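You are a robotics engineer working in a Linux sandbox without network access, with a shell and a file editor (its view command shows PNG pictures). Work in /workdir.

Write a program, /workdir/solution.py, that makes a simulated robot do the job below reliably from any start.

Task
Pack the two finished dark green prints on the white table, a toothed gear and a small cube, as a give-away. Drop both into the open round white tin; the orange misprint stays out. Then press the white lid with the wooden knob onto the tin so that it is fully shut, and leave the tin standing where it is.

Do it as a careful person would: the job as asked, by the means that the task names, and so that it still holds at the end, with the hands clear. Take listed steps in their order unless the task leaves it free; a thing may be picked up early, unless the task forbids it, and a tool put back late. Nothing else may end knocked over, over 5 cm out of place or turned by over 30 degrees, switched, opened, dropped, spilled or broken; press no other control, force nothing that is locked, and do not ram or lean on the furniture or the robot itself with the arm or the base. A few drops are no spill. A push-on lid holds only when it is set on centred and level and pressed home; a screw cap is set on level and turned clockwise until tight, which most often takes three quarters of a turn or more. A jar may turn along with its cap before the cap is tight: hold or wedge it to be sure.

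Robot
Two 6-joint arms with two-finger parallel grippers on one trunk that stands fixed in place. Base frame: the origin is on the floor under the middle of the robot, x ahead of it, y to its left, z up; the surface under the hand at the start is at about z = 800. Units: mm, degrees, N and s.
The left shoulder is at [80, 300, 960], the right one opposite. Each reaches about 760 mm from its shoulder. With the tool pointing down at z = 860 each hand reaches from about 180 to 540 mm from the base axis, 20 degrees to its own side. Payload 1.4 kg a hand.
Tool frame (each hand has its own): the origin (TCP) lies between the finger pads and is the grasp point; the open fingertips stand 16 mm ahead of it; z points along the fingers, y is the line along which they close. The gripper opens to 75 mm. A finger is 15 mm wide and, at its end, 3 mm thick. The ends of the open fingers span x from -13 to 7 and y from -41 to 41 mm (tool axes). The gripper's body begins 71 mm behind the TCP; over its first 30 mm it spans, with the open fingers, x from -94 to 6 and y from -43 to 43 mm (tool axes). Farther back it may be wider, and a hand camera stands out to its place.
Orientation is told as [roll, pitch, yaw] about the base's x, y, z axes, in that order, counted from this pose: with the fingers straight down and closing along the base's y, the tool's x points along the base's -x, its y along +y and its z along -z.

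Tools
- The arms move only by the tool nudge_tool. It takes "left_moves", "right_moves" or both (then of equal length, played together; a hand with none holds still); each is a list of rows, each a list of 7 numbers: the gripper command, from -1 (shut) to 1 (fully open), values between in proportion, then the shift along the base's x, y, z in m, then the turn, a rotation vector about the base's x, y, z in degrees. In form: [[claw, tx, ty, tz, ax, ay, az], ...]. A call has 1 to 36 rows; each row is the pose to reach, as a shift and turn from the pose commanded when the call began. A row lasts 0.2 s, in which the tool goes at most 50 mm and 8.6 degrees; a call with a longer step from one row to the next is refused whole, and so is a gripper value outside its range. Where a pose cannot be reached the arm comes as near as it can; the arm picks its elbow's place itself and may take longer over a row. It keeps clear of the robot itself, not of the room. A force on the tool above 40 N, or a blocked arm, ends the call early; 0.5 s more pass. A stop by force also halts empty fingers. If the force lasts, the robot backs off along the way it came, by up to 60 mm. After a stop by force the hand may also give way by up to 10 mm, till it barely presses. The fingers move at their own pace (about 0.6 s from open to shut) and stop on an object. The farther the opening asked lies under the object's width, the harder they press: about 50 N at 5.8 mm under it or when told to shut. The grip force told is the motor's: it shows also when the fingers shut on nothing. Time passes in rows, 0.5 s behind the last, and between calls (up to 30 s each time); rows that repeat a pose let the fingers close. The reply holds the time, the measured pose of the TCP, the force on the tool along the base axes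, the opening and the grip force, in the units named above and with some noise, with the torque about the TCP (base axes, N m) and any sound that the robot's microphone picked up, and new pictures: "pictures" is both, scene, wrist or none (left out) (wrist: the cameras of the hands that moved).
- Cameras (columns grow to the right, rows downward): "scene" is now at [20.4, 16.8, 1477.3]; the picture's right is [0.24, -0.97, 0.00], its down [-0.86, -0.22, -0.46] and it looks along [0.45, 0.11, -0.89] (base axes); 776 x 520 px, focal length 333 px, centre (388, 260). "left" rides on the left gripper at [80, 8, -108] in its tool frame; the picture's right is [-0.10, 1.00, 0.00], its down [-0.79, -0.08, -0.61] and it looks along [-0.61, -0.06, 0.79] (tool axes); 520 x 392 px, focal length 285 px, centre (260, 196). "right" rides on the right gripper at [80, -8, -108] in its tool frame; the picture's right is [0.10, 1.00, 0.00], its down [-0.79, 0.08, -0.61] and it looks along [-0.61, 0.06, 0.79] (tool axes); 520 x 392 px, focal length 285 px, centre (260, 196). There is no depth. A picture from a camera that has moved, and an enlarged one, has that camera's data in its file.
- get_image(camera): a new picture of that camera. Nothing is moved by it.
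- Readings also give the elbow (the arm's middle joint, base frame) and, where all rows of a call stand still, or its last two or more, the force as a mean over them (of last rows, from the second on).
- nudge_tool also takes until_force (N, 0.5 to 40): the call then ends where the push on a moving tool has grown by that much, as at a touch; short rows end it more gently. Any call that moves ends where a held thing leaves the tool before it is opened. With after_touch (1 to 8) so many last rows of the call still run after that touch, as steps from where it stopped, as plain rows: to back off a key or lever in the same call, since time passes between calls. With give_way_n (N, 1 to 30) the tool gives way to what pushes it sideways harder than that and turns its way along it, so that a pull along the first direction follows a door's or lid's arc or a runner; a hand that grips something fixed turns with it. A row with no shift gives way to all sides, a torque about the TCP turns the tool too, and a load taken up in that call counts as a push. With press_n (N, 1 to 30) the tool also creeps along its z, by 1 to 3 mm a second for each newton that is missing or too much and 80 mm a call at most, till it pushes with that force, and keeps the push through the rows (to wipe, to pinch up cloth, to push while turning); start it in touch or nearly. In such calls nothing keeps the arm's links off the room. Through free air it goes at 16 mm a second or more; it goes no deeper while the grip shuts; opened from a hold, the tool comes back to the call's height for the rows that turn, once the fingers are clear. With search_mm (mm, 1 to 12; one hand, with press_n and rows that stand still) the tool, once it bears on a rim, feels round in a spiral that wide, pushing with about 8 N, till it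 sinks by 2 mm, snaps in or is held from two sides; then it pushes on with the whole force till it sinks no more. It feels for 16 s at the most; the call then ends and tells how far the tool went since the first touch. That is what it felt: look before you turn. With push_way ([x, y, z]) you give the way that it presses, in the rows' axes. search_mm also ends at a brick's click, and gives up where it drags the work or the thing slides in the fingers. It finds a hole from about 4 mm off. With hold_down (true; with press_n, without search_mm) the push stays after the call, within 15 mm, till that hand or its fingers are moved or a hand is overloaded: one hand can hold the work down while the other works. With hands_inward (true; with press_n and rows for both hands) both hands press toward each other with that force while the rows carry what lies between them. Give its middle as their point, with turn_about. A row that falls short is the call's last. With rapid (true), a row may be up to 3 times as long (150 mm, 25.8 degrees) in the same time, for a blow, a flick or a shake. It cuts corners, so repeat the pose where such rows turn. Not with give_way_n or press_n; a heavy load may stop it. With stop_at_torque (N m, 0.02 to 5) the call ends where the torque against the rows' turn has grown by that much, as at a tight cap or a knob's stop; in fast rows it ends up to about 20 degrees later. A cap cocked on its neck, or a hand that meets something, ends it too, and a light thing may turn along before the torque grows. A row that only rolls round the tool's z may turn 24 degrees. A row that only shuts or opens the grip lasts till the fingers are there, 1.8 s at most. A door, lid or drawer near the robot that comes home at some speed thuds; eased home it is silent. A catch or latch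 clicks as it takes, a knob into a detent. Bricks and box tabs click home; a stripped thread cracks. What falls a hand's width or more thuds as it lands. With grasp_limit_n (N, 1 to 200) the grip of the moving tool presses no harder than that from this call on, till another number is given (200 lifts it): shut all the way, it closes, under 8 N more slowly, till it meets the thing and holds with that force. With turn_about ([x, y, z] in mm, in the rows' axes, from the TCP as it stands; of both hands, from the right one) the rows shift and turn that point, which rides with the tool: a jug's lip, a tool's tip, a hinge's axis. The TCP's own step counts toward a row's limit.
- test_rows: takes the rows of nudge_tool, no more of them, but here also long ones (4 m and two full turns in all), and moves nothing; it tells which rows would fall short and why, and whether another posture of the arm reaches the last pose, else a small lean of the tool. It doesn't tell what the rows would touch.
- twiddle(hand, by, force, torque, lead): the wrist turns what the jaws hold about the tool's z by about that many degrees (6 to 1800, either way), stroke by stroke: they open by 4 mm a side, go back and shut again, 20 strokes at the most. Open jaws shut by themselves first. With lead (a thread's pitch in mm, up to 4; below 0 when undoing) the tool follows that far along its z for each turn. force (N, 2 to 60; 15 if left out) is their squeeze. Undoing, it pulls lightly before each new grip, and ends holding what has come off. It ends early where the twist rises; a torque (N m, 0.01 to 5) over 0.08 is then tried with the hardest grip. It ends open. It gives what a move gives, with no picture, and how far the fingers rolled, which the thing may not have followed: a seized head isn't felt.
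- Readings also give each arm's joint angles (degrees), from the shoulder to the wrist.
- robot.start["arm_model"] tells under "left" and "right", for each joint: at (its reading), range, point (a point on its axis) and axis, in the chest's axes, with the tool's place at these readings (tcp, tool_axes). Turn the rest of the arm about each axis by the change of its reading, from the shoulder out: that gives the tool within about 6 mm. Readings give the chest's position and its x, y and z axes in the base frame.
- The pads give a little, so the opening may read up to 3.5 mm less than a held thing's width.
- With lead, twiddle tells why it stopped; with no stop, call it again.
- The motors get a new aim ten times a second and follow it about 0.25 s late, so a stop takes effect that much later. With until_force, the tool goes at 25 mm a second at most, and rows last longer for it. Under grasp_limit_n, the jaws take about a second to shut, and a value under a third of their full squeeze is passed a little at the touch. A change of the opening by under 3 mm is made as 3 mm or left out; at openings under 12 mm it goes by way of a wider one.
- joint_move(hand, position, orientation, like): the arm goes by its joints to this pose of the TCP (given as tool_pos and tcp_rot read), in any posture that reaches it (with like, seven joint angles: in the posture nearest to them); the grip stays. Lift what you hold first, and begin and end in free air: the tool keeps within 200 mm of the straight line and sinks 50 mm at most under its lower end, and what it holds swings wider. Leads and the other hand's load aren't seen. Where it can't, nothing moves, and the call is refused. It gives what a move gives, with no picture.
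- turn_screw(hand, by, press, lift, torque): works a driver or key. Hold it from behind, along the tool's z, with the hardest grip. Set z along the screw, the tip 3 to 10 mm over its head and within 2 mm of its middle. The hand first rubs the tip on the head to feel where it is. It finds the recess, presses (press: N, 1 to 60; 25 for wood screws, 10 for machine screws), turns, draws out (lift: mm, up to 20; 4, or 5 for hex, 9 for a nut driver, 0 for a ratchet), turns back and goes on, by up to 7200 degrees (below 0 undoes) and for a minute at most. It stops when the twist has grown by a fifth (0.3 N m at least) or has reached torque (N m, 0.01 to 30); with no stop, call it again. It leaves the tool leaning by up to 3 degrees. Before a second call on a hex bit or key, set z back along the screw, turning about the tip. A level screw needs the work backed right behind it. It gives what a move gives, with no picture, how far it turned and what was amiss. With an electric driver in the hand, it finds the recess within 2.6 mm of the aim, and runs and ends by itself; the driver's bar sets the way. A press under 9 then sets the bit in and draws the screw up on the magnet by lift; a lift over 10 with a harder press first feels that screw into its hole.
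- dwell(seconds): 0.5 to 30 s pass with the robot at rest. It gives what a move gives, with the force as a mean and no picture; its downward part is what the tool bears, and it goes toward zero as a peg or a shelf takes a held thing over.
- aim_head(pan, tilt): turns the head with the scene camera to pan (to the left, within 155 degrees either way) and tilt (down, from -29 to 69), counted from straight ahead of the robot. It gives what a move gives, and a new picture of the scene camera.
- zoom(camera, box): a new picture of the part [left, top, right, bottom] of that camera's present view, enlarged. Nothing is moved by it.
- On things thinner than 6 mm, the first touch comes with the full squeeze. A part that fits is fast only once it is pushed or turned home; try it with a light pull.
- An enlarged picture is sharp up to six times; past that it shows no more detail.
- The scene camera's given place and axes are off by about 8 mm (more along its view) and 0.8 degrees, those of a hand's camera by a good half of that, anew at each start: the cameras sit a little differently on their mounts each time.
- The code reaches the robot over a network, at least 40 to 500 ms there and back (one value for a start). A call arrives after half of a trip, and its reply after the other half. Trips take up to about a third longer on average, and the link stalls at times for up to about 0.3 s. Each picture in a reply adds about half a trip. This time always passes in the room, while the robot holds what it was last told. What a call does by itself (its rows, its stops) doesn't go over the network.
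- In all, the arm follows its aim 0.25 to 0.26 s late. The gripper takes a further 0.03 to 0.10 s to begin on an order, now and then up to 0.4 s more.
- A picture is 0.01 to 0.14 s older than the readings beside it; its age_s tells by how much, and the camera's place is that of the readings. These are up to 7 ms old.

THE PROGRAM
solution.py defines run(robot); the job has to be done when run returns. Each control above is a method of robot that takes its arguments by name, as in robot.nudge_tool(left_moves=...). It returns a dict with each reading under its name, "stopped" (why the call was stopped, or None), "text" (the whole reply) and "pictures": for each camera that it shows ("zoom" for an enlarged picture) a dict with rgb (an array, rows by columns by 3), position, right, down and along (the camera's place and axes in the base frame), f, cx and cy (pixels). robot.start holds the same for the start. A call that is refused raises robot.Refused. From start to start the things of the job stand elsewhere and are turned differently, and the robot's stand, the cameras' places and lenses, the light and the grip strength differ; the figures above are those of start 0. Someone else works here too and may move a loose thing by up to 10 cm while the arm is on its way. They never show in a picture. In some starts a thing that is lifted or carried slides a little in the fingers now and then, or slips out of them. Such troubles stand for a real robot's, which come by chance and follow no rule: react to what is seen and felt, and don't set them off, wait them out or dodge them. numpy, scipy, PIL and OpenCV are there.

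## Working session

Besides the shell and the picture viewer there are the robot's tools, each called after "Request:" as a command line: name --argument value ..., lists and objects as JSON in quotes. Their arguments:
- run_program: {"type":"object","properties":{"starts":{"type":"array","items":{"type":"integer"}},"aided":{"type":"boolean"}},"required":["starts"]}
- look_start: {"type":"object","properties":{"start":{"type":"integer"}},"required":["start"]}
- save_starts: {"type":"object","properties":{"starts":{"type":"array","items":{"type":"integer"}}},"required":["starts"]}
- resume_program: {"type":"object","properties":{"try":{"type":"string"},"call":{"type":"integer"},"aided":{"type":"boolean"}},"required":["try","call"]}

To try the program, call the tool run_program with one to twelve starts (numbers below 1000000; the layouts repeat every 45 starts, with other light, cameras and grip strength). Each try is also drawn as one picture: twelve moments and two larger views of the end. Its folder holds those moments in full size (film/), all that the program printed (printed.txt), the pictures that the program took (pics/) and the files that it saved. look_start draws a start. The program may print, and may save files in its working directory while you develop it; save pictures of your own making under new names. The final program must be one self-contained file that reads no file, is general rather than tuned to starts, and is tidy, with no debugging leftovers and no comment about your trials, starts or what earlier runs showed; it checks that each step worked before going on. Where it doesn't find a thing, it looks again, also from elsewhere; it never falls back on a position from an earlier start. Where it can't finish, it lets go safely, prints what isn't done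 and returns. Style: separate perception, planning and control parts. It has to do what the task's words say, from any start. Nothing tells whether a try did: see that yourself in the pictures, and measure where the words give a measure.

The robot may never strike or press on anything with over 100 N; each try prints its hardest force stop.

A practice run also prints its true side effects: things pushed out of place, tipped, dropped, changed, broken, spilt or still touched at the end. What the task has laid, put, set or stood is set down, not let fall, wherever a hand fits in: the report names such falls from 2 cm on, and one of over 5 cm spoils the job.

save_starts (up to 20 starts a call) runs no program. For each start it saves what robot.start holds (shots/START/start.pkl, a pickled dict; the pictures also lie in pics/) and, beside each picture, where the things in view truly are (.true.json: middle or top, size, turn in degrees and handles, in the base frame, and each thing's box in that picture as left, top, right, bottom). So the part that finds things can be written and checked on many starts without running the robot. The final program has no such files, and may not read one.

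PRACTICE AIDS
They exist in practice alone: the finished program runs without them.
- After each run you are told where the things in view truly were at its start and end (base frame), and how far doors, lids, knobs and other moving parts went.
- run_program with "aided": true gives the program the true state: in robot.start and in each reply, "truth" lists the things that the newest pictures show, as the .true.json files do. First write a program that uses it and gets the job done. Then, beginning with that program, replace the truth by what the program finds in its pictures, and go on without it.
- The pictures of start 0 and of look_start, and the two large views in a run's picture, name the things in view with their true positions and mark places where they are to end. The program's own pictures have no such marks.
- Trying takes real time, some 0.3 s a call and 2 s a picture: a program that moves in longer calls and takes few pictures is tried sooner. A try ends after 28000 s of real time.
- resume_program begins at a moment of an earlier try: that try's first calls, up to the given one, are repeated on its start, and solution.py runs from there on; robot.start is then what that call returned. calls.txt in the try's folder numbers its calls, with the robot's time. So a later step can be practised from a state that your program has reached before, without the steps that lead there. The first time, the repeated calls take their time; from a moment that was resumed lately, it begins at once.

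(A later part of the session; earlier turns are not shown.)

View /tmp/s.png

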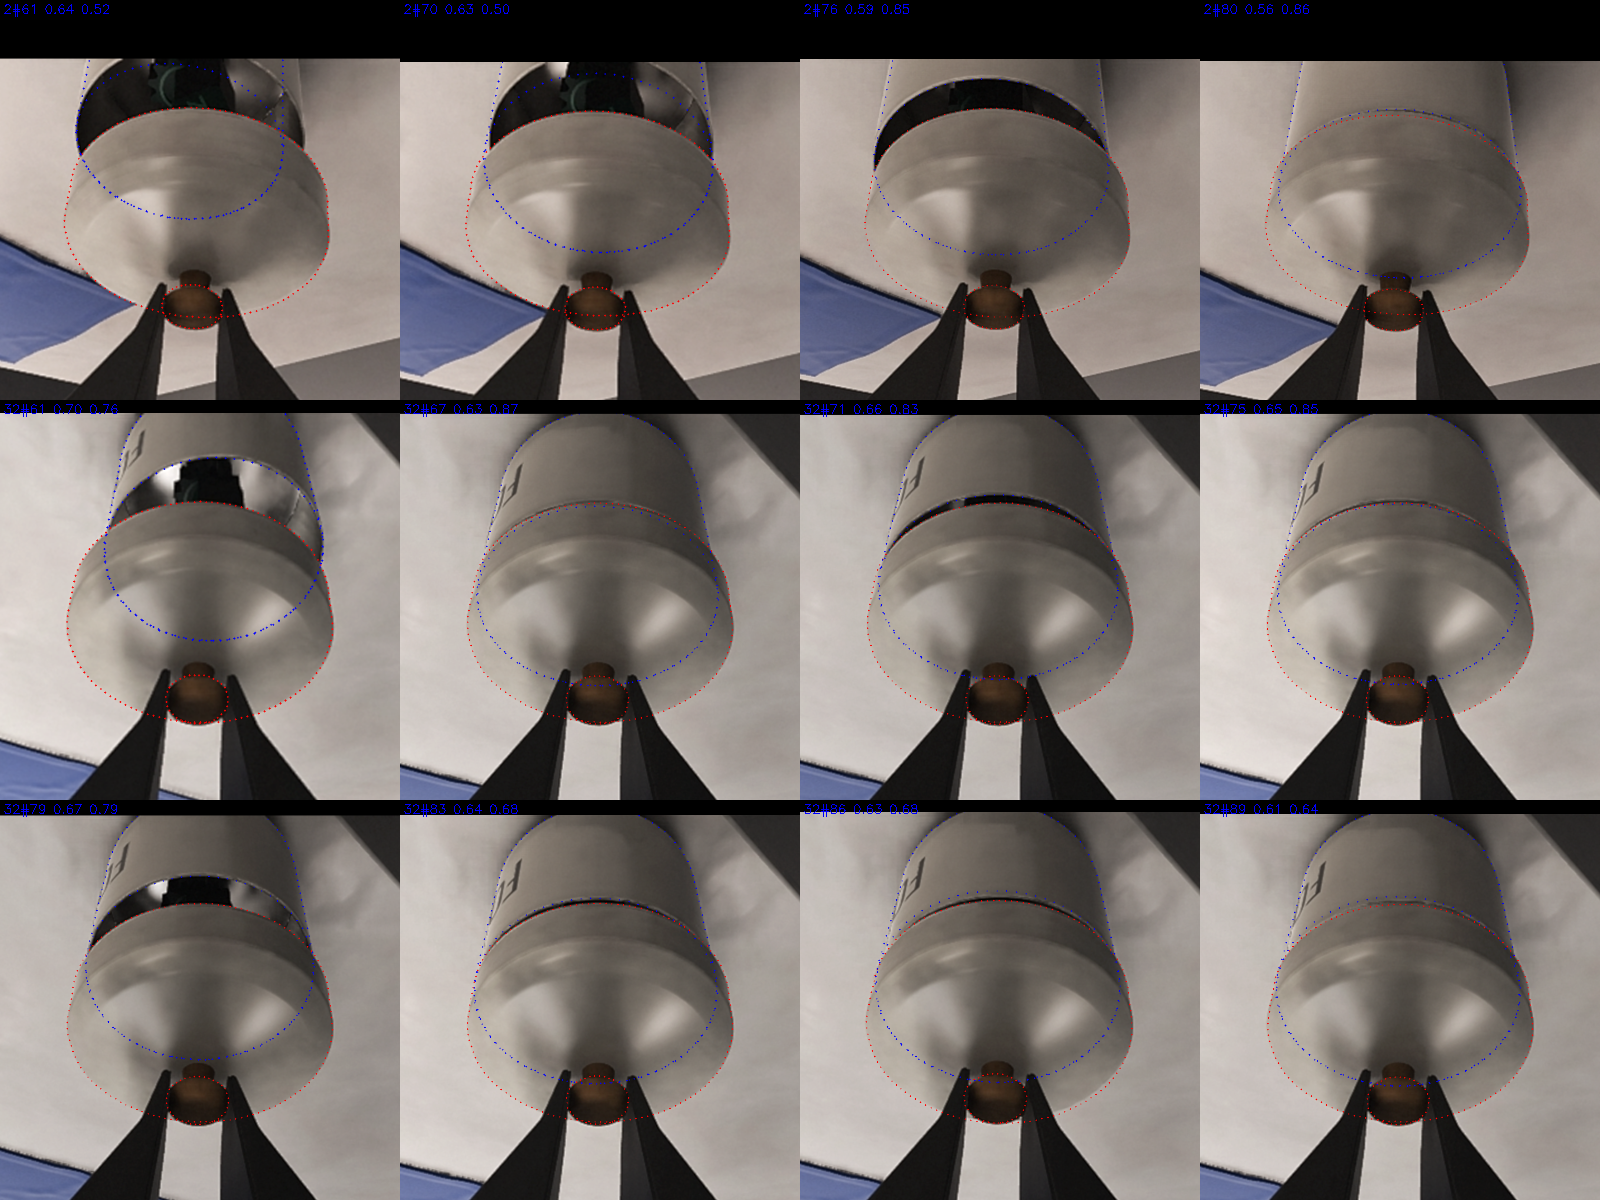

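View /workdir/runs/011_start32/film.png

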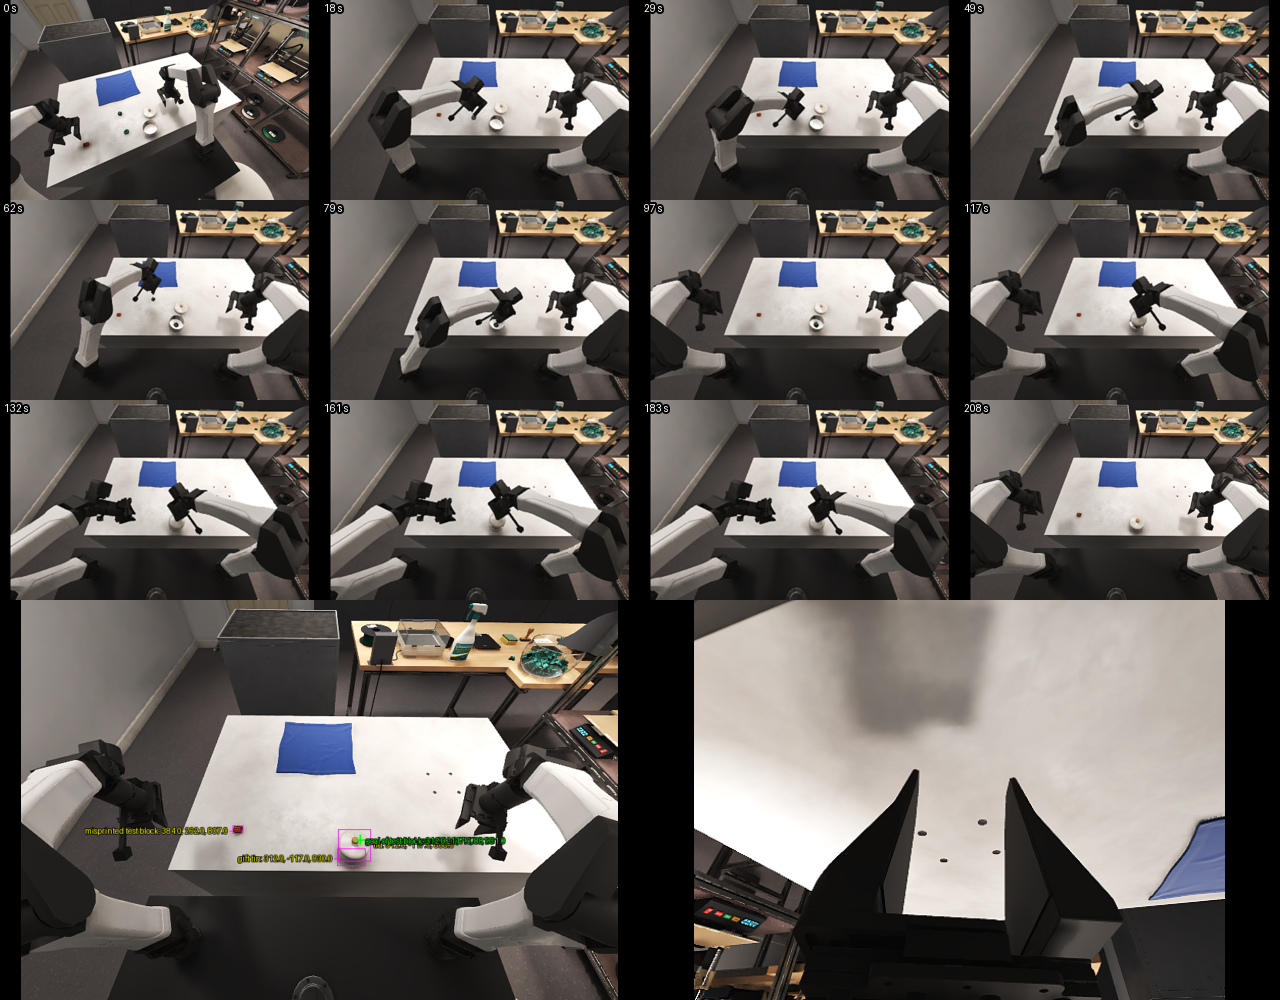

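```bash
cd /workdir && cat dev/t_plan.py dev/t_scene.py dev/base.py dev/tab.py; python3 dev/tab.py
```

```text
exec(open('dev/lib.py').read()); exec(open('src/c_planning.py').read())
p=Pose((450,-50,850),attitude(20,25)@turn([3,4,5])); q,_=inverse_kinematics('right',p); print(q,p.step_to(forward_kinematics('right',q)))
N={'printed gear':'gear','test block':'cube','gift tin':'tin','lid':'lid'}
for s in range(45):
    T=json.load(open(f'shots/{s}/pics/000_scene.true.json'))['things']
    th={N[t['name']]:Pose((*t['centre'][:2],800),turn(UP*t['yaw'])) for t in T if t['name'] in N}
    cl=[(*t['centre'][:2],17,816) for t in T if t['name'].startswith('mis')]
    t0=time.time(); o=f'{s:2d}'
    for k in('gear','cube'):
        c,g=plan_print(k,th,cl); 
        if g is None: o+=f' | {k} NONE'; continue
        d,_=plan_drop(g.side,th['tin'],40 if k=='gear' else 30,cylinders(th,cl,k))
        o+=f" | {k} {c:.0f} {g.side[0]} {g.heading-bearing(g.side,th[k].position):.0f} {g.lean} drop {d and d.lean} {d and round(860-d.pose.apply(LOW_CORNER)[2])}"
        del th[k]
    c,g=plan_lid(th,cl); print(o,f"| lid {c:.0f} {g.side[0]} {g.heading-bearing(g.side,th['lid'].position):.0f} {g.lean}  {time.time()-t0:.1f}s")
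exec(open('dev/lib.py').read())
for s in range(60):
    p=pickle.load(open(f'shots/{s}/start.pkl','rb'))['pictures']['scene']
    T={t['name']:np.array(t['centre']) for t in json.load(open(f'shots/{s}/pics/000_scene.true.json'))['things']}
    t0=time.time(); v=View(p); tin=find_tin(v); lid=find_lid(v); g=green_places(v); cl=find_clutter(v)
    f=lambda x,n: 'NONE' if x is None else f'{np.round(x.pose.position[:2]-T[n][:2]).astype(int)} {x.support:.2f}'
    print(s,'tin',f(tin,'gift tin'),'lid',f(lid,'lid'),'green',len(g),[int(min([level_distance(x,T[n]) for x in g]+[999])) for n in('printed gear','test block')],'or',sum(c[2]>10 for c in cl),len(cl),end=' | ' if s%2==0 else '\n')
import numpy as np, pickle, cv2
from scipy.spatial.transform import Rotation as Rot
R0=np.diag([-1.,1.,-1.])
def rv(v): return Rot.from_rotvec(np.asarray(v,float),degrees=True).as_matrix()
def rpy(a): return Rot.from_euler('xyz',a,degrees=True).as_matrix()@R0
def att(heading,lean,roll=0): return rv([0,0,heading])@rv([0,-lean,0])@rv([roll,0,0])@R0
def logR(R): return Rot.from_matrix(R).as_rotvec(degrees=True)
def proj(p,X):
    d=np.array(X,float)-p['position']
    z=d@p['along']
    return np.stack([p['cx']+p['f']*(d@p['right'])/z, p['cy']+p['f']*(d@p['down'])/z],-1)
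def out(*a):
    with open('out.txt','a') as f: print(*a,file=f)
class Rig:
    def __init__(s,robot):
        s.r=robot; s.last=robot.start; s.grip={'left':1.,'right':1.}; s.log=[]
    def pose(s,h): return np.array(s.last[h+'_tool_pos'],float), rpy(s.last[h+'_tcp_rot'])
    def rec(s,r,tag):
        if 'time' in r: s.last=r
        s.log.append((tag,{k:v for k,v in r.items() if k!='text'})); return r
    def shift(s,h,d,w=(0,0,0),grip=None,step=25,ang=6,hold=1,tag='',**kw):
        if grip is not None: s.grip[h]=grip
        d=np.array(d,float); w=np.array(w,float)
        n=int(min(35-hold,max(1,np.ceil(max(np.linalg.norm(d)/step,np.linalg.norm(w)/ang)))))
        rows=[[s.grip[h],*(d*i/n/1000),*(w*i/n)] for i in range(1,n+1)]
        rows=[[float(x) for x in r] for r in rows+[rows[-1]]*hold]
        return s.rec(s.r.nudge_tool(**{h+'_moves':rows},**kw),tag)
    def goto(s,h,p,R,**kw):
        p0,Ra=s.pose(h)
        return s.shift(h,np.array(p)-p0,logR(R@Ra.T),**kw)
    def show(s,h,t=''):
        r=s.last
        out(t,r['time'],r[h+'_tool_pos'],r[h+'_tcp_rot'],'F',r[h+'_contact_force'],'w',r[h+'_gripper_width'],r[h+'_gripper_force'],'q',r[h+'_joint angles'],r['stopped'])
    def pic(s,c,tag=''):
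        r=s.r.get_image(camera=c); s.log.append((tag,{**s.last,**r})); return r['pictures'][c]
    def zoom(s,c,box,tag=''):
        r=s.r.zoom(camera=c,box=[int(round(b)) for b in box]); s.log.append((tag,{**s.last,**r})); return r['pictures']['zoom']
    def truth(s): return {t['name']:t for t in s.last['truth']}
    def save(s): pickle.dump(s.log,open('log.pkl','wb'))
import json,pickle,sys,os
for s in sorted(map(int,os.listdir('shots'))):
    d=pickle.load(open(f'shots/{s}/start.pkl','rb'))
    t=json.load(open(f'shots/{s}/pics/000_scene.true.json'))['things']
    print(s,d['head pan, tilt'],d['left_tool_pos'],d['right_tool_pos'],d['chest position'],d['pictures']['scene']['f'],d['pictures']['left']['f'])
    print('    ',' | '.join(f"{x['name'][:9]} {[int(v) for v in x['centre']]} {[int(v) for v in x['size']]} {int(x['yaw'])}{'' if 'box' in x else ' NOBOX'}" for x in t))
0 [14.2, 62.6] [399.3, 298.4, 884.7] [396.6, -300.0, 884.3] [0.0, -0.3, 960.1] 332.6 284.7
     printed g [382, 347, 805] [33, 31, 11] 19 | gift tin [477, -11, 830] [91, 91, 60] -15 | test bloc [599, 91, 810] [22, 22, 20] 126 | misprinte [499, 320, 807] [26, 24, 15] 90 | lid [440, -160, 822] [96, 96, 44] 90
1 [-10.1, 65.5] [397.3, 301.6, 885.3] [395.7, -299.6, 884.5] [0.1, 0.0, 960.2] 374.9 284.7
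     printed g [441, 254, 805] [33, 31, 11] 98 | gift tin [462, 47, 830] [91, 91, 60] 177 | test bloc [604, 112, 810] [22, 22, 20] 91 | misprinte [499, 222, 807] [26, 24, 15] 90 | lid [440, -160, 822] [96, 96, 44] 90
2 [-5.2, 62.3] [398.5, 301.0, 884.9] [397.1, -302.7, 884.5] [-0.1, -0.1, 960.1] 391.0 284.7
     printed g [359, 95, 805] [33, 31, 11] -154 | gift tin [475, 38, 830] [91, 91, 60] 91 | test bloc [501, 112, 810] [22, 22, 20] -137 | misprinte [422, 262, 807] [26, 24, 15] 90 | lid [490, -160, 822] [96, 96, 44] 90
3 [-9.5, 57.7] [397.5, 300.4, 885.8] [397.7, -299.8, 884.8] [-0.1, -0.0, 959.9] 379.7 284.7
     printed g [500, 166, 805] [33, 31, 11] 98 | gift tin [613, -118, 830] [91, 91, 60] 120 | test bloc [631, 37, 810] [22, 22, 20] -6 | lid [490, -210, 822] [96, 96, 44] 90 | misprinte [549, 160, 807] [26, 24, 15] 90
4 [-20.1, 60.7] [393.6, 300.9, 890.3] [398.3, -299.6, 884.3] [-0.0, 0.1, 960.1] 400.4 284.7
     printed g [454, 134, 805] [33, 31, 11] -106 | gift tin [478, -71, 830] [91, 91, 60] -4 | test bloc [573, 74, 810] [22, 22, 20] 107 | misprinte [492, 212, 807] [26, 24, 15] 90 | lid [590, -210, 822] [96, 96, 44] 90
5 [-22.7, 68.8] [398.8, 302.8, 885.5] [397.2, -302.5, 884.9] [0.1, -0.2, 960.0] 391.3 284.7
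     printed g [314, 71, 805] [33, 31, 11] 107 | gift tin [431, 7, 830] [91, 91, 60] 158 | test bloc [514, 20, 810] [22, 22, 20] 177 | misprinte [499, 212, 807] [26, 24, 15] 90 | lid [440, -160, 822] [96, 96, 44] 90
6 [0.3, 63.0] [394.0, 302.3, 890.9] [397.6, -299.3, 884.8] [-0.1, -0.0, 959.9] 292.4 284.7
     printed g [438, 110, 805] [33, 31, 11] -152 | gift tin [422, -84, 830] [91, 91, 60] 10 | test bloc [563, 11, 810] [22, 22, 20] -23 | misprinte [440, 262, 807] [26, 24, 15] 90 | lid [540, -160, 822] [96, 96, 44] 90
7 [-0.8, 65.6] [396.5, 297.7, 884.5] [393.6, -299.8, 883.9] [0.1, -0.0, 960.0] 362.0 284.7
     printed g [370, 341, 805] [33, 31, 11] -124 | gift tin [447, 59, 830] [91, 91, 60] 155 | test bloc [590, 202, 810] [22, 22, 20] -121 | lid [490, -160, 822] [96, 96, 44] 90
8 [15.4, 41.2] [396.5, 297.8, 885.3] [398.0, -299.6, 884.6] [0.1, 0.0, 960.0] 306.8 284.7
     printed g [586, 73, 805] [33, 31, 11] 153 | gift tin [542, -20, 830] [91, 91, 60] -73 | test bloc [634, 224, 810] [22, 22, 20] -59 | misprinte [529, 262, 807] [26, 24, 15] 90 | lid [440, -160, 822] [96, 96, 44] 90
9 [19.4, 60.3] [394.4, 300.0, 891.1] [394.3, -299.7, 884.7] [0.2, -0.1, 960.0] 320.8 284.7
     printed g [437, 131, 805] [33, 31, 11] 133 | gift tin [450, -20, 830] [91, 91, 60] 17 | test bloc [448, 76, 810] [22, 22, 20] -67 | misprinte [483, 262, 807] [26, 24, 15] 90 | lid [540, -160, 822] [96, 96, 44] 90
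10 [19.7, 60.2] [398.4, 303.2, 885.8] [397.8, -300.3, 884.6] [-0.1, -0.1, 960.0] 382.5 284.7
     printed g [422, 191, 805] [33, 31, 11] -61 | gift tin [372, 52, 830] [91, 91, 60] 87 | test bloc [453, 123, 810] [22, 22, 20] -98 | misprinte [372, 262, 807] [26, 24, 15] 90 | lid [490, -160, 822] [96, 96, 44] 90
11 [-7.3, 51.4] [399.2, 298.2, 885.2] [397.5, -300.6, 884.5] [-0.0, -0.2, 960.1] 399.8 284.7
     printed g [308, 224, 805] [33, 31, 11] -124 | gift tin [387, 59, 830] [91, 91, 60] -143 | test bloc [680, 236, 810] [22, 22, 20] -128 | misprinte [499, 304, 807] [26, 24, 15] 90 | lid [440, -160, 822] [96, 96, 44] 90
12 [18.3, 56.3] [397.0, 300.1, 884.9] [397.4, -299.5, 884.2] [0.1, 0.0, 960.0] 358.6 284.7
     printed g [493, 228, 805] [33, 31, 11] 121 | gift tin [438, 44, 830] [91, 91, 60] 92 | test bloc [595, 85, 810] [22, 22, 20] -146 | lid [540, -160, 822] [96, 96, 44] 90 | misprinte [599, 340, 807] [26, 24, 15] 90 NOBOX
13 [-0.7, 60.7] [397.3, 300.9, 885.7] [398.3, -300.7, 884.8] [0.1, -0.1, 960.1] 333.8 284.7
     printed g [642, 140, 805] [33, 31, 11] 150 | gift tin [442, 49, 830] [91, 91, 60] -63 | test bloc [719, 63, 810] [22, 22, 20] -7 | misprinte [567, 212, 807] [26, 24, 15] 90 | lid [590, -210, 822] [96, 96, 44] 90
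14 [-4.2, 45.8] [398.8, 300.7, 884.6] [396.5, -300.9, 884.2] [-0.2, -0.1, 960.0] 296.9 284.7
     printed g [494, 85, 805] [33, 31, 11] -47 | gift tin [627, -58, 830] [91, 91, 60] -102 | test bloc [601, 165, 810] [22, 22, 20] 29 | lid [490, -160, 822] [96, 96, 44] 90 | misprinte [595, 262, 807] [26, 24, 15] 90
15 [6.3, 45.0] [399.2, 299.3, 885.4] [396.7, -301.0, 884.4] [-0.1, -0.2, 959.9] 289.6 284.7
     printed g [396, 197, 805] [33, 31, 11] -71 | gift tin [483, 97, 830] [91, 91, 60] -121 | test bloc [509, 246, 810] [22, 22, 20] 84 | misprinte [499, 326, 807] [26, 24, 15] 90 | lid [440, -160, 822] [96, 96, 44] 90
16 [15.8, 57.3] [397.8, 302.8, 887.9] [395.0, -303.3, 885.4] [-0.1, -0.2, 960.0] 343.7 284.7
     printed g [415, 241, 805] [33, 31, 11] -148 | gift tin [543, -39, 830] [91, 91, 60] 8 | test bloc [635, 32, 810] [22, 22, 20] -128 | misprinte [514, 262, 807] [26, 24, 15] 90 | lid [490, -160, 822] [96, 96, 44] 90
17 [-11.2, 54.2] [398.1, 303.1, 885.6] [397.3, -300.9, 884.5] [0.0, 0.0, 959.9] 365.8 284.7
     printed g [572, 264, 805] [33, 31, 11] -84 | gift tin [402, 96, 830] [91, 91, 60] 96 | test bloc [484, 195, 810] [22, 22, 20] 48 | misprinte [499, 345, 807] [26, 24, 15] 90 | lid [440, -160, 822] [96, 96, 44] 90
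18 [3.0, 57.9] [398.0, 300.9, 885.1] [395.7, -299.5, 884.7] [-0.0, -0.0, 960.1] 364.7 284.7
     printed g [393, 243, 805] [33, 31, 11] 142 | gift tin [388, -19, 830] [91, 91, 60] 97 | test bloc [303, 92, 810] [22, 22, 20] -129 | misprinte [321, 262, 807] [26, 24, 15] 90 | lid [440, -160, 822] [96, 96, 44] 90
19 [-13.3, 59.5] [397.8, 302.9, 885.4] [398.0, -303.1, 884.5] [0.0, -0.1, 959.9] 355.6 284.7
     printed g [571, 208, 805] [33, 31, 11] 16 | gift tin [404, -8, 830] [91, 91, 60] -99 | test bloc [571, 74, 810] [22, 22, 20] -167 | misprinte [499, 324, 807] [26, 24, 15] 90 | lid [440, -160, 822] [96, 96, 44] 90
20 [-12.4, 51.4] [398.0, 303.1, 885.9] [397.9, -303.2, 884.8] [-0.0, 0.1, 960.1] 328.2 284.7
     printed g [522, 209, 805] [33, 31, 11] -33 | gift tin [473, -17, 830] [91, 91, 60] 140 | test bloc [472, 158, 810] [22, 22, 20] 82 | misprinte [466, 262, 807] [26, 24, 15] 90 | lid [540, -160, 822] [96, 96, 44] 90
21 [-0.1, 57.5] [397.8, 302.6, 886.1] [397.9, -299.8, 884.9] [0.0, -0.0, 960.1] 321.1 284.7
     printed g [639, 277, 805] [33, 31, 11] -70 | gift tin [364, 76, 830] [91, 91, 60] -50 | test bloc [643, 165, 810] [22, 22, 20] 25 | misprinte [549, 325, 807] [26, 24, 15] 90 NOBOX | lid [490, -160, 822] [96, 96, 44] 90
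22 [13.1, 64.9] [397.3, 300.6, 884.9] [396.8, -300.6, 884.2] [-0.2, 0.0, 960.0] 332.7 284.7
     printed g [495, 227, 805] [33, 31, 11] -11 | gift tin [356, -132, 830] [91, 91, 60] 102 | test bloc [503, 28, 810] [22, 22, 20] 96 | misprinte [427, 262, 807] [26, 24, 15] 90 | lid [490, -160, 822] [96, 96, 44] 90
23 [22.3, 60.7] [396.6, 299.9, 885.5] [397.3, -300.6, 884.7] [0.1, 0.2, 959.9] 304.8 284.7
     printed g [323, 273, 805] [33, 31, 11] 143 | gift tin [538, 27, 830] [91, 91, 60] -24 | test bloc [352, 150, 810] [22, 22, 20] -118 | misprinte [450, 262, 807] [26, 24, 15] 90 | lid [440, -160, 822] [96, 96, 44] 90
24 [15.5, 64.2] [398.5, 302.0, 885.1] [393.6, -299.8, 884.4] [-0.0, 0.1, 960.0] 364.1 284.7
     printed g [522, 180, 805] [33, 31, 11] 136 | gift tin [384, 139, 830] [91, 91, 60] 110 | test bloc [465, 233, 810] [22, 22, 20] 78 | lid [440, -210, 822] [96, 96, 44] 90 | misprinte [499, 351, 807] [26, 24, 15] 90
25 [-10.5, 60.5] [397.4, 300.4, 884.8] [396.0, -303.0, 884.5] [0.1, 0.0, 960.2] 385.8 284.7
     printed g [536, 168, 805] [33, 31, 11] 90 | gift tin [452, 30, 830] [91, 91, 60] 149 | test bloc [621, 174, 810] [22, 22, 20] 150 | misprinte [549, 304, 807] [26, 24, 15] 90 | lid [490, -160, 822] [96, 96, 44] 90
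26 [-4.5, 59.8] [397.4, 302.7, 885.4] [393.5, -302.7, 884.7] [-0.1, -0.2, 960.0] 317.6 284.7
     printed g [457, 112, 805] [33, 31, 11] -170 | gift tin [472, -61, 830] [91, 91, 60] -16 | test bloc [485, 35, 810] [22, 22, 20] -122 | misprinte [484, 212, 807] [26, 24, 15] 90 | lid [590, -210, 822] [96, 96, 44] 90
27 [11.6, 51.6] [399.9, 300.8, 885.2] [397.6, -302.3, 884.4] [-0.0, -0.1, 959.9] 332.5 284.7
     printed g [568, 211, 805] [33, 31, 11] -71 | gift tin [430, 106, 830] [91, 91, 60] 32 | test bloc [639, 125, 810] [22, 22, 20] 26 | lid [440, -260, 822] [96, 96, 44] 90 | misprinte [499, 266, 807] [26, 24, 15] 90
28 [22.6, 44.5] [396.5, 298.5, 887.3] [396.0, -299.3, 886.1] [-0.2, 0.0, 960.1] 306.4 284.7
     printed g [406, 274, 805] [33, 31, 11] 61 | gift tin [528, 59, 830] [91, 91, 60] -166 | test bloc [595, 182, 810] [22, 22, 20] -111 | misprinte [499, 365, 807] [26, 24, 15] 90 NOBOX | lid [440, -160, 822] [96, 96, 44] 90
29 [14.1, 63.9] [396.0, 302.8, 888.0] [398.6, -303.0, 884.7] [-0.1, 0.2, 959.8] 306.4 284.7
     printed g [453, 39, 805] [33, 31, 11] -97 | gift tin [447, -152, 830] [91, 91, 60] -124 | test bloc [513, 55, 810] [22, 22, 20] 153 | misprinte [485, 212, 807] [26, 24, 15] 90 | lid [590, -210, 822] [96, 96, 44] 90
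30 [22.0, 63.7] [253.5, 597.9, 882.5] [398.0, -300.2, 884.9] [0.1, -0.1, 959.8] 352.0 284.7
     printed g [463, 291, 805] [33, 31, 11] 118 | gift tin [416, 153, 830] [91, 91, 60] -21 | test bloc [516, 214, 810] [22, 22, 20] -55 | lid [440, -160, 822] [96, 96, 44] 90 | misprinte [499, 372, 807] [26, 24, 15] 90
31 [-18.3, 53.8] [398.0, 303.2, 884.8] [398.9, -300.0, 884.5] [0.1, -0.0, 960.0] 299.5 284.7
     printed g [431, 141, 805] [33, 31, 11] 8 | gift tin [364, -136, 830] [91, 91, 60] 11 | test bloc [610, 149, 810] [22, 22, 20] 67 | misprinte [435, 212, 807] [26, 24, 15] 90 | lid [490, -210, 822] [96, 96, 44] 90
32 [-24.7, 51.9] [396.8, 297.3, 884.7] [397.7, -299.4, 884.6] [-0.1, -0.1, 960.0] 294.7 284.7
     printed g [366, 27, 805] [33, 31, 11] 95 | gift tin [312, -116, 830] [91, 91, 60] 15 | test bloc [513, 35, 810] [22, 22, 20] -30 | misprinte [384, 262, 807] [26, 24, 15] 90 | lid [440, -160, 822] [96, 96, 44] 90
33 [-4.4, 49.2] [397.5, 300.1, 885.8] [397.9, -298.0, 884.7] [0.0, -0.0, 960.1] 391.4 284.7
     printed g [351, 231, 805] [33, 31, 11] -161 | gift tin [460, 161, 830] [91, 91, 60] -119 | test bloc [549, 216, 810] [22, 22, 20] 80 | misprinte [499, 371, 807] [26, 24, 15] 90 | lid [440, -160, 822] [96, 96, 44] 90
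34 [-7.6, 54.0] [398.5, 299.8, 886.1] [397.3, -302.6, 884.8] [0.1, 0.0, 960.1] 306.6 284.7
     printed g [444, 58, 805] [33, 31, 11] -76 | gift tin [314, -192, 830] [91, 91, 60] 12 | test bloc [497, 29, 810] [22, 22, 20] -25 | misprinte [361, 212, 807] [26, 24, 15] 90 | lid [440, -210, 822] [96, 96, 44] 90
35 [1.4, 47.7] [397.5, 300.4, 885.9] [398.4, -300.5, 884.6] [-0.0, -0.0, 960.0] 330.8 284.7
     printed g [382, 62, 805] [33, 31, 11] 18 | gift tin [423, -51, 830] [91, 91, 60] 0 | test bloc [464, 165, 810] [22, 22, 20] -27 | misprinte [485, 262, 807] [26, 24, 15] 90 | lid [540, -160, 822] [96, 96, 44] 90
36 [-10.8, 54.8] [398.2, 301.1, 885.2] [398.0, -300.9, 884.8] [-0.1, -0.1, 959.8] 399.7 284.7
     printed g [375, 183, 805] [33, 31, 11] -86 | gift tin [457, 60, 830] [91, 91, 60] -62 | test bloc [627, 124, 810] [22, 22, 20] 111 | lid [440, -260, 822] [96, 96, 44] 90 | misprinte [499, 291, 807] [26, 24, 15] 90
37 [13.0, 53.7] [279.5, 579.3, 887.6] [398.1, -299.9, 884.9] [0.0, 0.1, 960.0] 322.0 284.7
     printed g [481, 357, 805] [33, 31, 11] 109 | gift tin [453, 33, 830] [91, 91, 60] -84 | test bloc [632, 302, 810] [22, 22, 20] -17 | lid [490, -160, 822] [96, 96, 44] 90 | misprinte [549, 333, 807] [26, 24, 15] 90
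38 [3.7, 58.6] [398.2, 301.5, 888.5] [397.7, -299.7, 884.0] [0.0, 0.3, 959.9] 401.8 284.7
     printed g [358, 178, 805] [33, 31, 11] -58 | gift tin [485, 4, 830] [91, 91, 60] 83 | test bloc [514, 137, 810] [22, 22, 20] -37 | misprinte [432, 262, 807] [26, 24, 15] 90 | lid [440, -160, 822] [96, 96, 44] 90
39 [1.6, 57.6] [397.5, 301.3, 884.7] [398.4, -301.2, 883.9] [-0.1, -0.2, 960.0] 346.8 284.7
     printed g [360, 101, 805] [33, 31, 11] -40 | gift tin [411, -54, 830] [91, 91, 60] -85 | test bloc [457, 70, 810] [22, 22, 20] -125 | misprinte [386, 212, 807] [26, 24, 15] 90 | lid [490, -210, 822] [96, 96, 44] 90
40 [12.1, 54.7] [397.7, 301.1, 884.5] [397.6, -302.3, 884.5] [0.0, -0.0, 960.0] 336.5 284.7
     printed g [401, 235, 805] [33, 31, 11] 121 | gift tin [468, 76, 830] [91, 91, 60] -89 | test bloc [633, 281, 810] [22, 22, 20] -180 | lid [440, -160, 822] [96, 96, 44] 90 | misprinte [547, 262, 807] [26, 24, 15] 90
41 [-20.8, 67.5] [396.1, 302.9, 886.5] [398.4, -303.4, 884.8] [0.0, -0.0, 959.9] 301.3 284.7
     printed g [405, 112, 805] [33, 31, 11] 28 | gift tin [529, -13, 830] [91, 91, 60] -57 | test bloc [607, 115, 810] [22, 22, 20] -161 | misprinte [549, 296, 807] [26, 24, 15] 90 | lid [490, -160, 822] [96, 96, 44] 90
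42 [-20.2, 57.0] [396.7, 302.5, 884.8] [398.4, -300.0, 884.5] [-0.0, -0.1, 960.0] 365.8 284.7
     printed g [313, 72, 805] [33, 31, 11] 80 | gift tin [402, -63, 830] [91, 91, 60] 5 | test bloc [518, 104, 810] [22, 22, 20] -47 | lid [440, -210, 822] [96, 96, 44] 90 | misprinte [332, 212, 807] [26, 24, 15] 90
43 [-4.6, 60.6] [396.2, 302.6, 885.2] [397.9, -302.6, 884.6] [-0.0, 0.3, 960.0] 317.3 284.7
     printed g [402, 226, 805] [33, 31, 11] -129 | gift tin [615, 173, 830] [91, 91, 60] 16 | test bloc [571, 271, 810] [22, 22, 20] -17 | lid [490, -160, 822] [96, 96, 44] 90 | misprinte [549, 374, 807] [26, 24, 15] 90 NOBOX
44 [-18.6, 58.5] [397.2, 300.6, 885.5] [394.0, -302.8, 884.8] [-0.0, -0.0, 960.0] 332.7 284.7
     printed g [545, 139, 805] [33, 31, 11] 53 | gift tin [442, -8, 830] [91, 91, 60] 154 | test bloc [605, 46, 810] [22, 22, 20] -62 | misprinte [515, 262, 807] [26, 24, 15] 90 | lid [540, -160, 822] [96, 96, 44] 90
45 [18.0, 52.1] [399.5, 298.8, 885.3] [397.3, -300.6, 884.6] [-0.1, -0.2, 959.8] 371.2 284.7
     printed g [382, 347, 805] [33, 31, 11] 19 | gift tin [477, -11, 830] [91, 91, 60] -15 | test bloc [599, 91, 810] [22, 22, 20] 126 | misprinte [499, 320, 807] [26, 24, 15] 90 | lid [440, -160, 822] [96, 96, 44] 90
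46 [7.1, 64.6] [397.6, 301.2, 885.6] [396.7, -300.7, 884.7] [-0.1, -0.0, 959.7] 337.8 284.7
     printed g [441, 254, 805] [33, 31, 11] 98 | gift tin [462, 47, 830] [91, 91, 60] 177 | test bloc [604, 112, 810] [22, 22, 20] 91 | misprinte [499, 222, 807] [26, 24, 15] 90 | lid [440, -160, 822] [96, 96, 44] 90
47 [-1.3, 66.4] [398.8, 299.5, 884.7] [397.6, -301.2, 884.5] [-0.1, -0.2, 959.9] 334.5 284.7
     printed g [359, 95, 805] [33, 31, 11] -154 | gift tin [475, 38, 830] [91, 91, 60] 91 | test bloc [501, 112, 810] [22, 22, 20] -137 | misprinte [422, 262, 807] [26, 24, 15] 90 | lid [490, -160, 822] [96, 96, 44] 90
48 [-14.8, 52.7] [397.3, 302.1, 886.1] [397.6, -302.7, 884.7] [0.1, 0.0, 960.1] 295.2 284.7
     printed g [500, 166, 805] [33, 31, 11] 98 | gift tin [613, -118, 830] [91, 91, 60] 120 | test bloc [631, 37, 810] [22, 22, 20] -6 | lid [490, -210, 822] [96, 96, 44] 90 | misprinte [549, 160, 807] [26, 24, 15] 90
49 [-0.4, 48.9] [393.6, 303.1, 889.6] [398.1, -302.9, 884.6] [-0.1, 0.1, 960.0] 393.5 284.7
     printed g [454, 134, 805] [33, 31, 11] -106 | gift tin [478, -71, 830] [91, 91, 60] -4 | test bloc [573, 74, 810] [22, 22, 20] 107 | misprinte [492, 212, 807] [26, 24, 15] 90 | lid [590, -210, 822] [96, 96, 44] 90
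50 [-27.6, 58.8] [398.8, 301.3, 885.7] [397.4, -301.2, 884.8] [0.1, -0.0, 959.9] 363.8 284.7
     printed g [314, 71, 805] [33, 31, 11] 107 | gift tin [431, 7, 830] [91, 91, 60] 158 | test bloc [514, 20, 810] [22, 22, 20] 177 | misprinte [499, 212, 807] [26, 24, 15] 90 | lid [440, -160, 822] [96, 96, 44] 90
51 [17.2, 57.2] [394.0, 301.9, 890.4] [397.5, -299.4, 884.6] [-0.1, -0.1, 960.0] 321.2 284.7
     printed g [438, 110, 805] [33, 31, 11] -152 | gift tin [422, -84, 830] [91, 91, 60] 10 | test bloc [563, 11, 810] [22, 22, 20] -23 | misprinte [440, 262, 807] [26, 24, 15] 90 | lid [540, -160, 822] [96, 96, 44] 90
52 [5.6, 66.3] [396.8, 301.5, 884.0] [393.5, -301.3, 884.5] [0.0, -0.0, 960.1] 290.0 284.7
     printed g [370, 341, 805] [33, 31, 11] -124 | gift tin [447, 59, 830] [91, 91, 60] 155 | test bloc [590, 202, 810] [22, 22, 20] -121 | lid [490, -160, 822] [96, 96, 44] 90
53 [-17.6, 56.8] [396.7, 303.4, 885.8] [397.6, -302.8, 884.7] [0.1, -0.0, 960.1] 324.1 284.7
     printed g [586, 73, 805] [33, 31, 11] 153 | gift tin [542, -20, 830] [91, 91, 60] -73 | test bloc [634, 224, 810] [22, 22, 20] -59 | misprinte [529, 262, 807] [26, 24, 15] 90 | lid [440, -160, 822] [96, 96, 44] 90
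54 [-7.5, 59.6] [394.2, 300.7, 891.1] [393.7, -302.8, 884.8] [0.1, -0.1, 959.8] 289.3 284.7
     printed g [437, 131, 805] [33, 31, 11] 133 | gift tin [450, -20, 830] [91, 91, 60] 17 | test bloc [448, 76, 810] [22, 22, 20] -67 | misprinte [483, 262, 807] [26, 24, 15] 90 | lid [540, -160, 822] [96, 96, 44] 90
55 [21.9, 49.4] [398.4, 300.2, 885.5] [397.3, -300.1, 884.5] [0.0, -0.2, 959.9] 289.5 284.7
     printed g [422, 191, 805] [33, 31, 11] -61 | gift tin [372, 52, 830] [91, 91, 60] 87 | test bloc [453, 123, 810] [22, 22, 20] -98 | misprinte [372, 262, 807] [26, 24, 15] 90 | lid [490, -160, 822] [96, 96, 44] 90
56 [17.3, 48.8] [399.4, 300.0, 884.5] [397.2, -299.8, 884.6] [0.0, 0.0, 960.0] 327.6 284.7
     printed g [308, 224, 805] [33, 31, 11] -124 | gift tin [387, 59, 830] [91, 91, 60] -143 | test bloc [680, 236, 810] [22, 22, 20] -128 | misprinte [499, 304, 807] [26, 24, 15] 90 NOBOX | lid [440, -160, 822] [96, 96, 44] 90
57 [20.1, 64.6] [396.8, 299.3, 884.6] [397.6, -300.6, 884.5] [0.1, -0.0, 960.0] 301.7 284.7
     printed g [493, 228, 805] [33, 31, 11] 121 | gift tin [438, 44, 830] [91, 91, 60] 92 | test bloc [595, 85, 810] [22, 22, 20] -146 | lid [540, -160, 822] [96, 96, 44] 90 | misprinte [599, 340, 807] [26, 24, 15] 90 NOBOX
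58 [4.1, 52.8] [397.5, 303.3, 886.2] [397.7, -302.9, 884.8] [-0.0, -0.0, 960.1] 295.4 284.7
     printed g [642, 140, 805] [33, 31, 11] 150 | gift tin [442, 49, 830] [91, 91, 60] -63 | test bloc [719, 63, 810] [22, 22, 20] -7 | misprinte [567, 212, 807] [26, 24, 15] 90 | lid [590, -210, 822] [96, 96, 44] 90
59 [6.8, 46.2] [398.6, 300.6, 884.8] [396.6, -300.8, 884.3] [0.0, 0.1, 959.9] 373.2 284.7
     printed g [494, 85, 805] [33, 31, 11] -47 | gift tin [627, -58, 830] [91, 91, 60] -102 | test bloc [601, 165, 810] [22, 22, 20] 29 | lid [490, -160, 822] [96, 96, 44] 90 | misprinte [595, 262, 807] [26, 24, 15] 90
```

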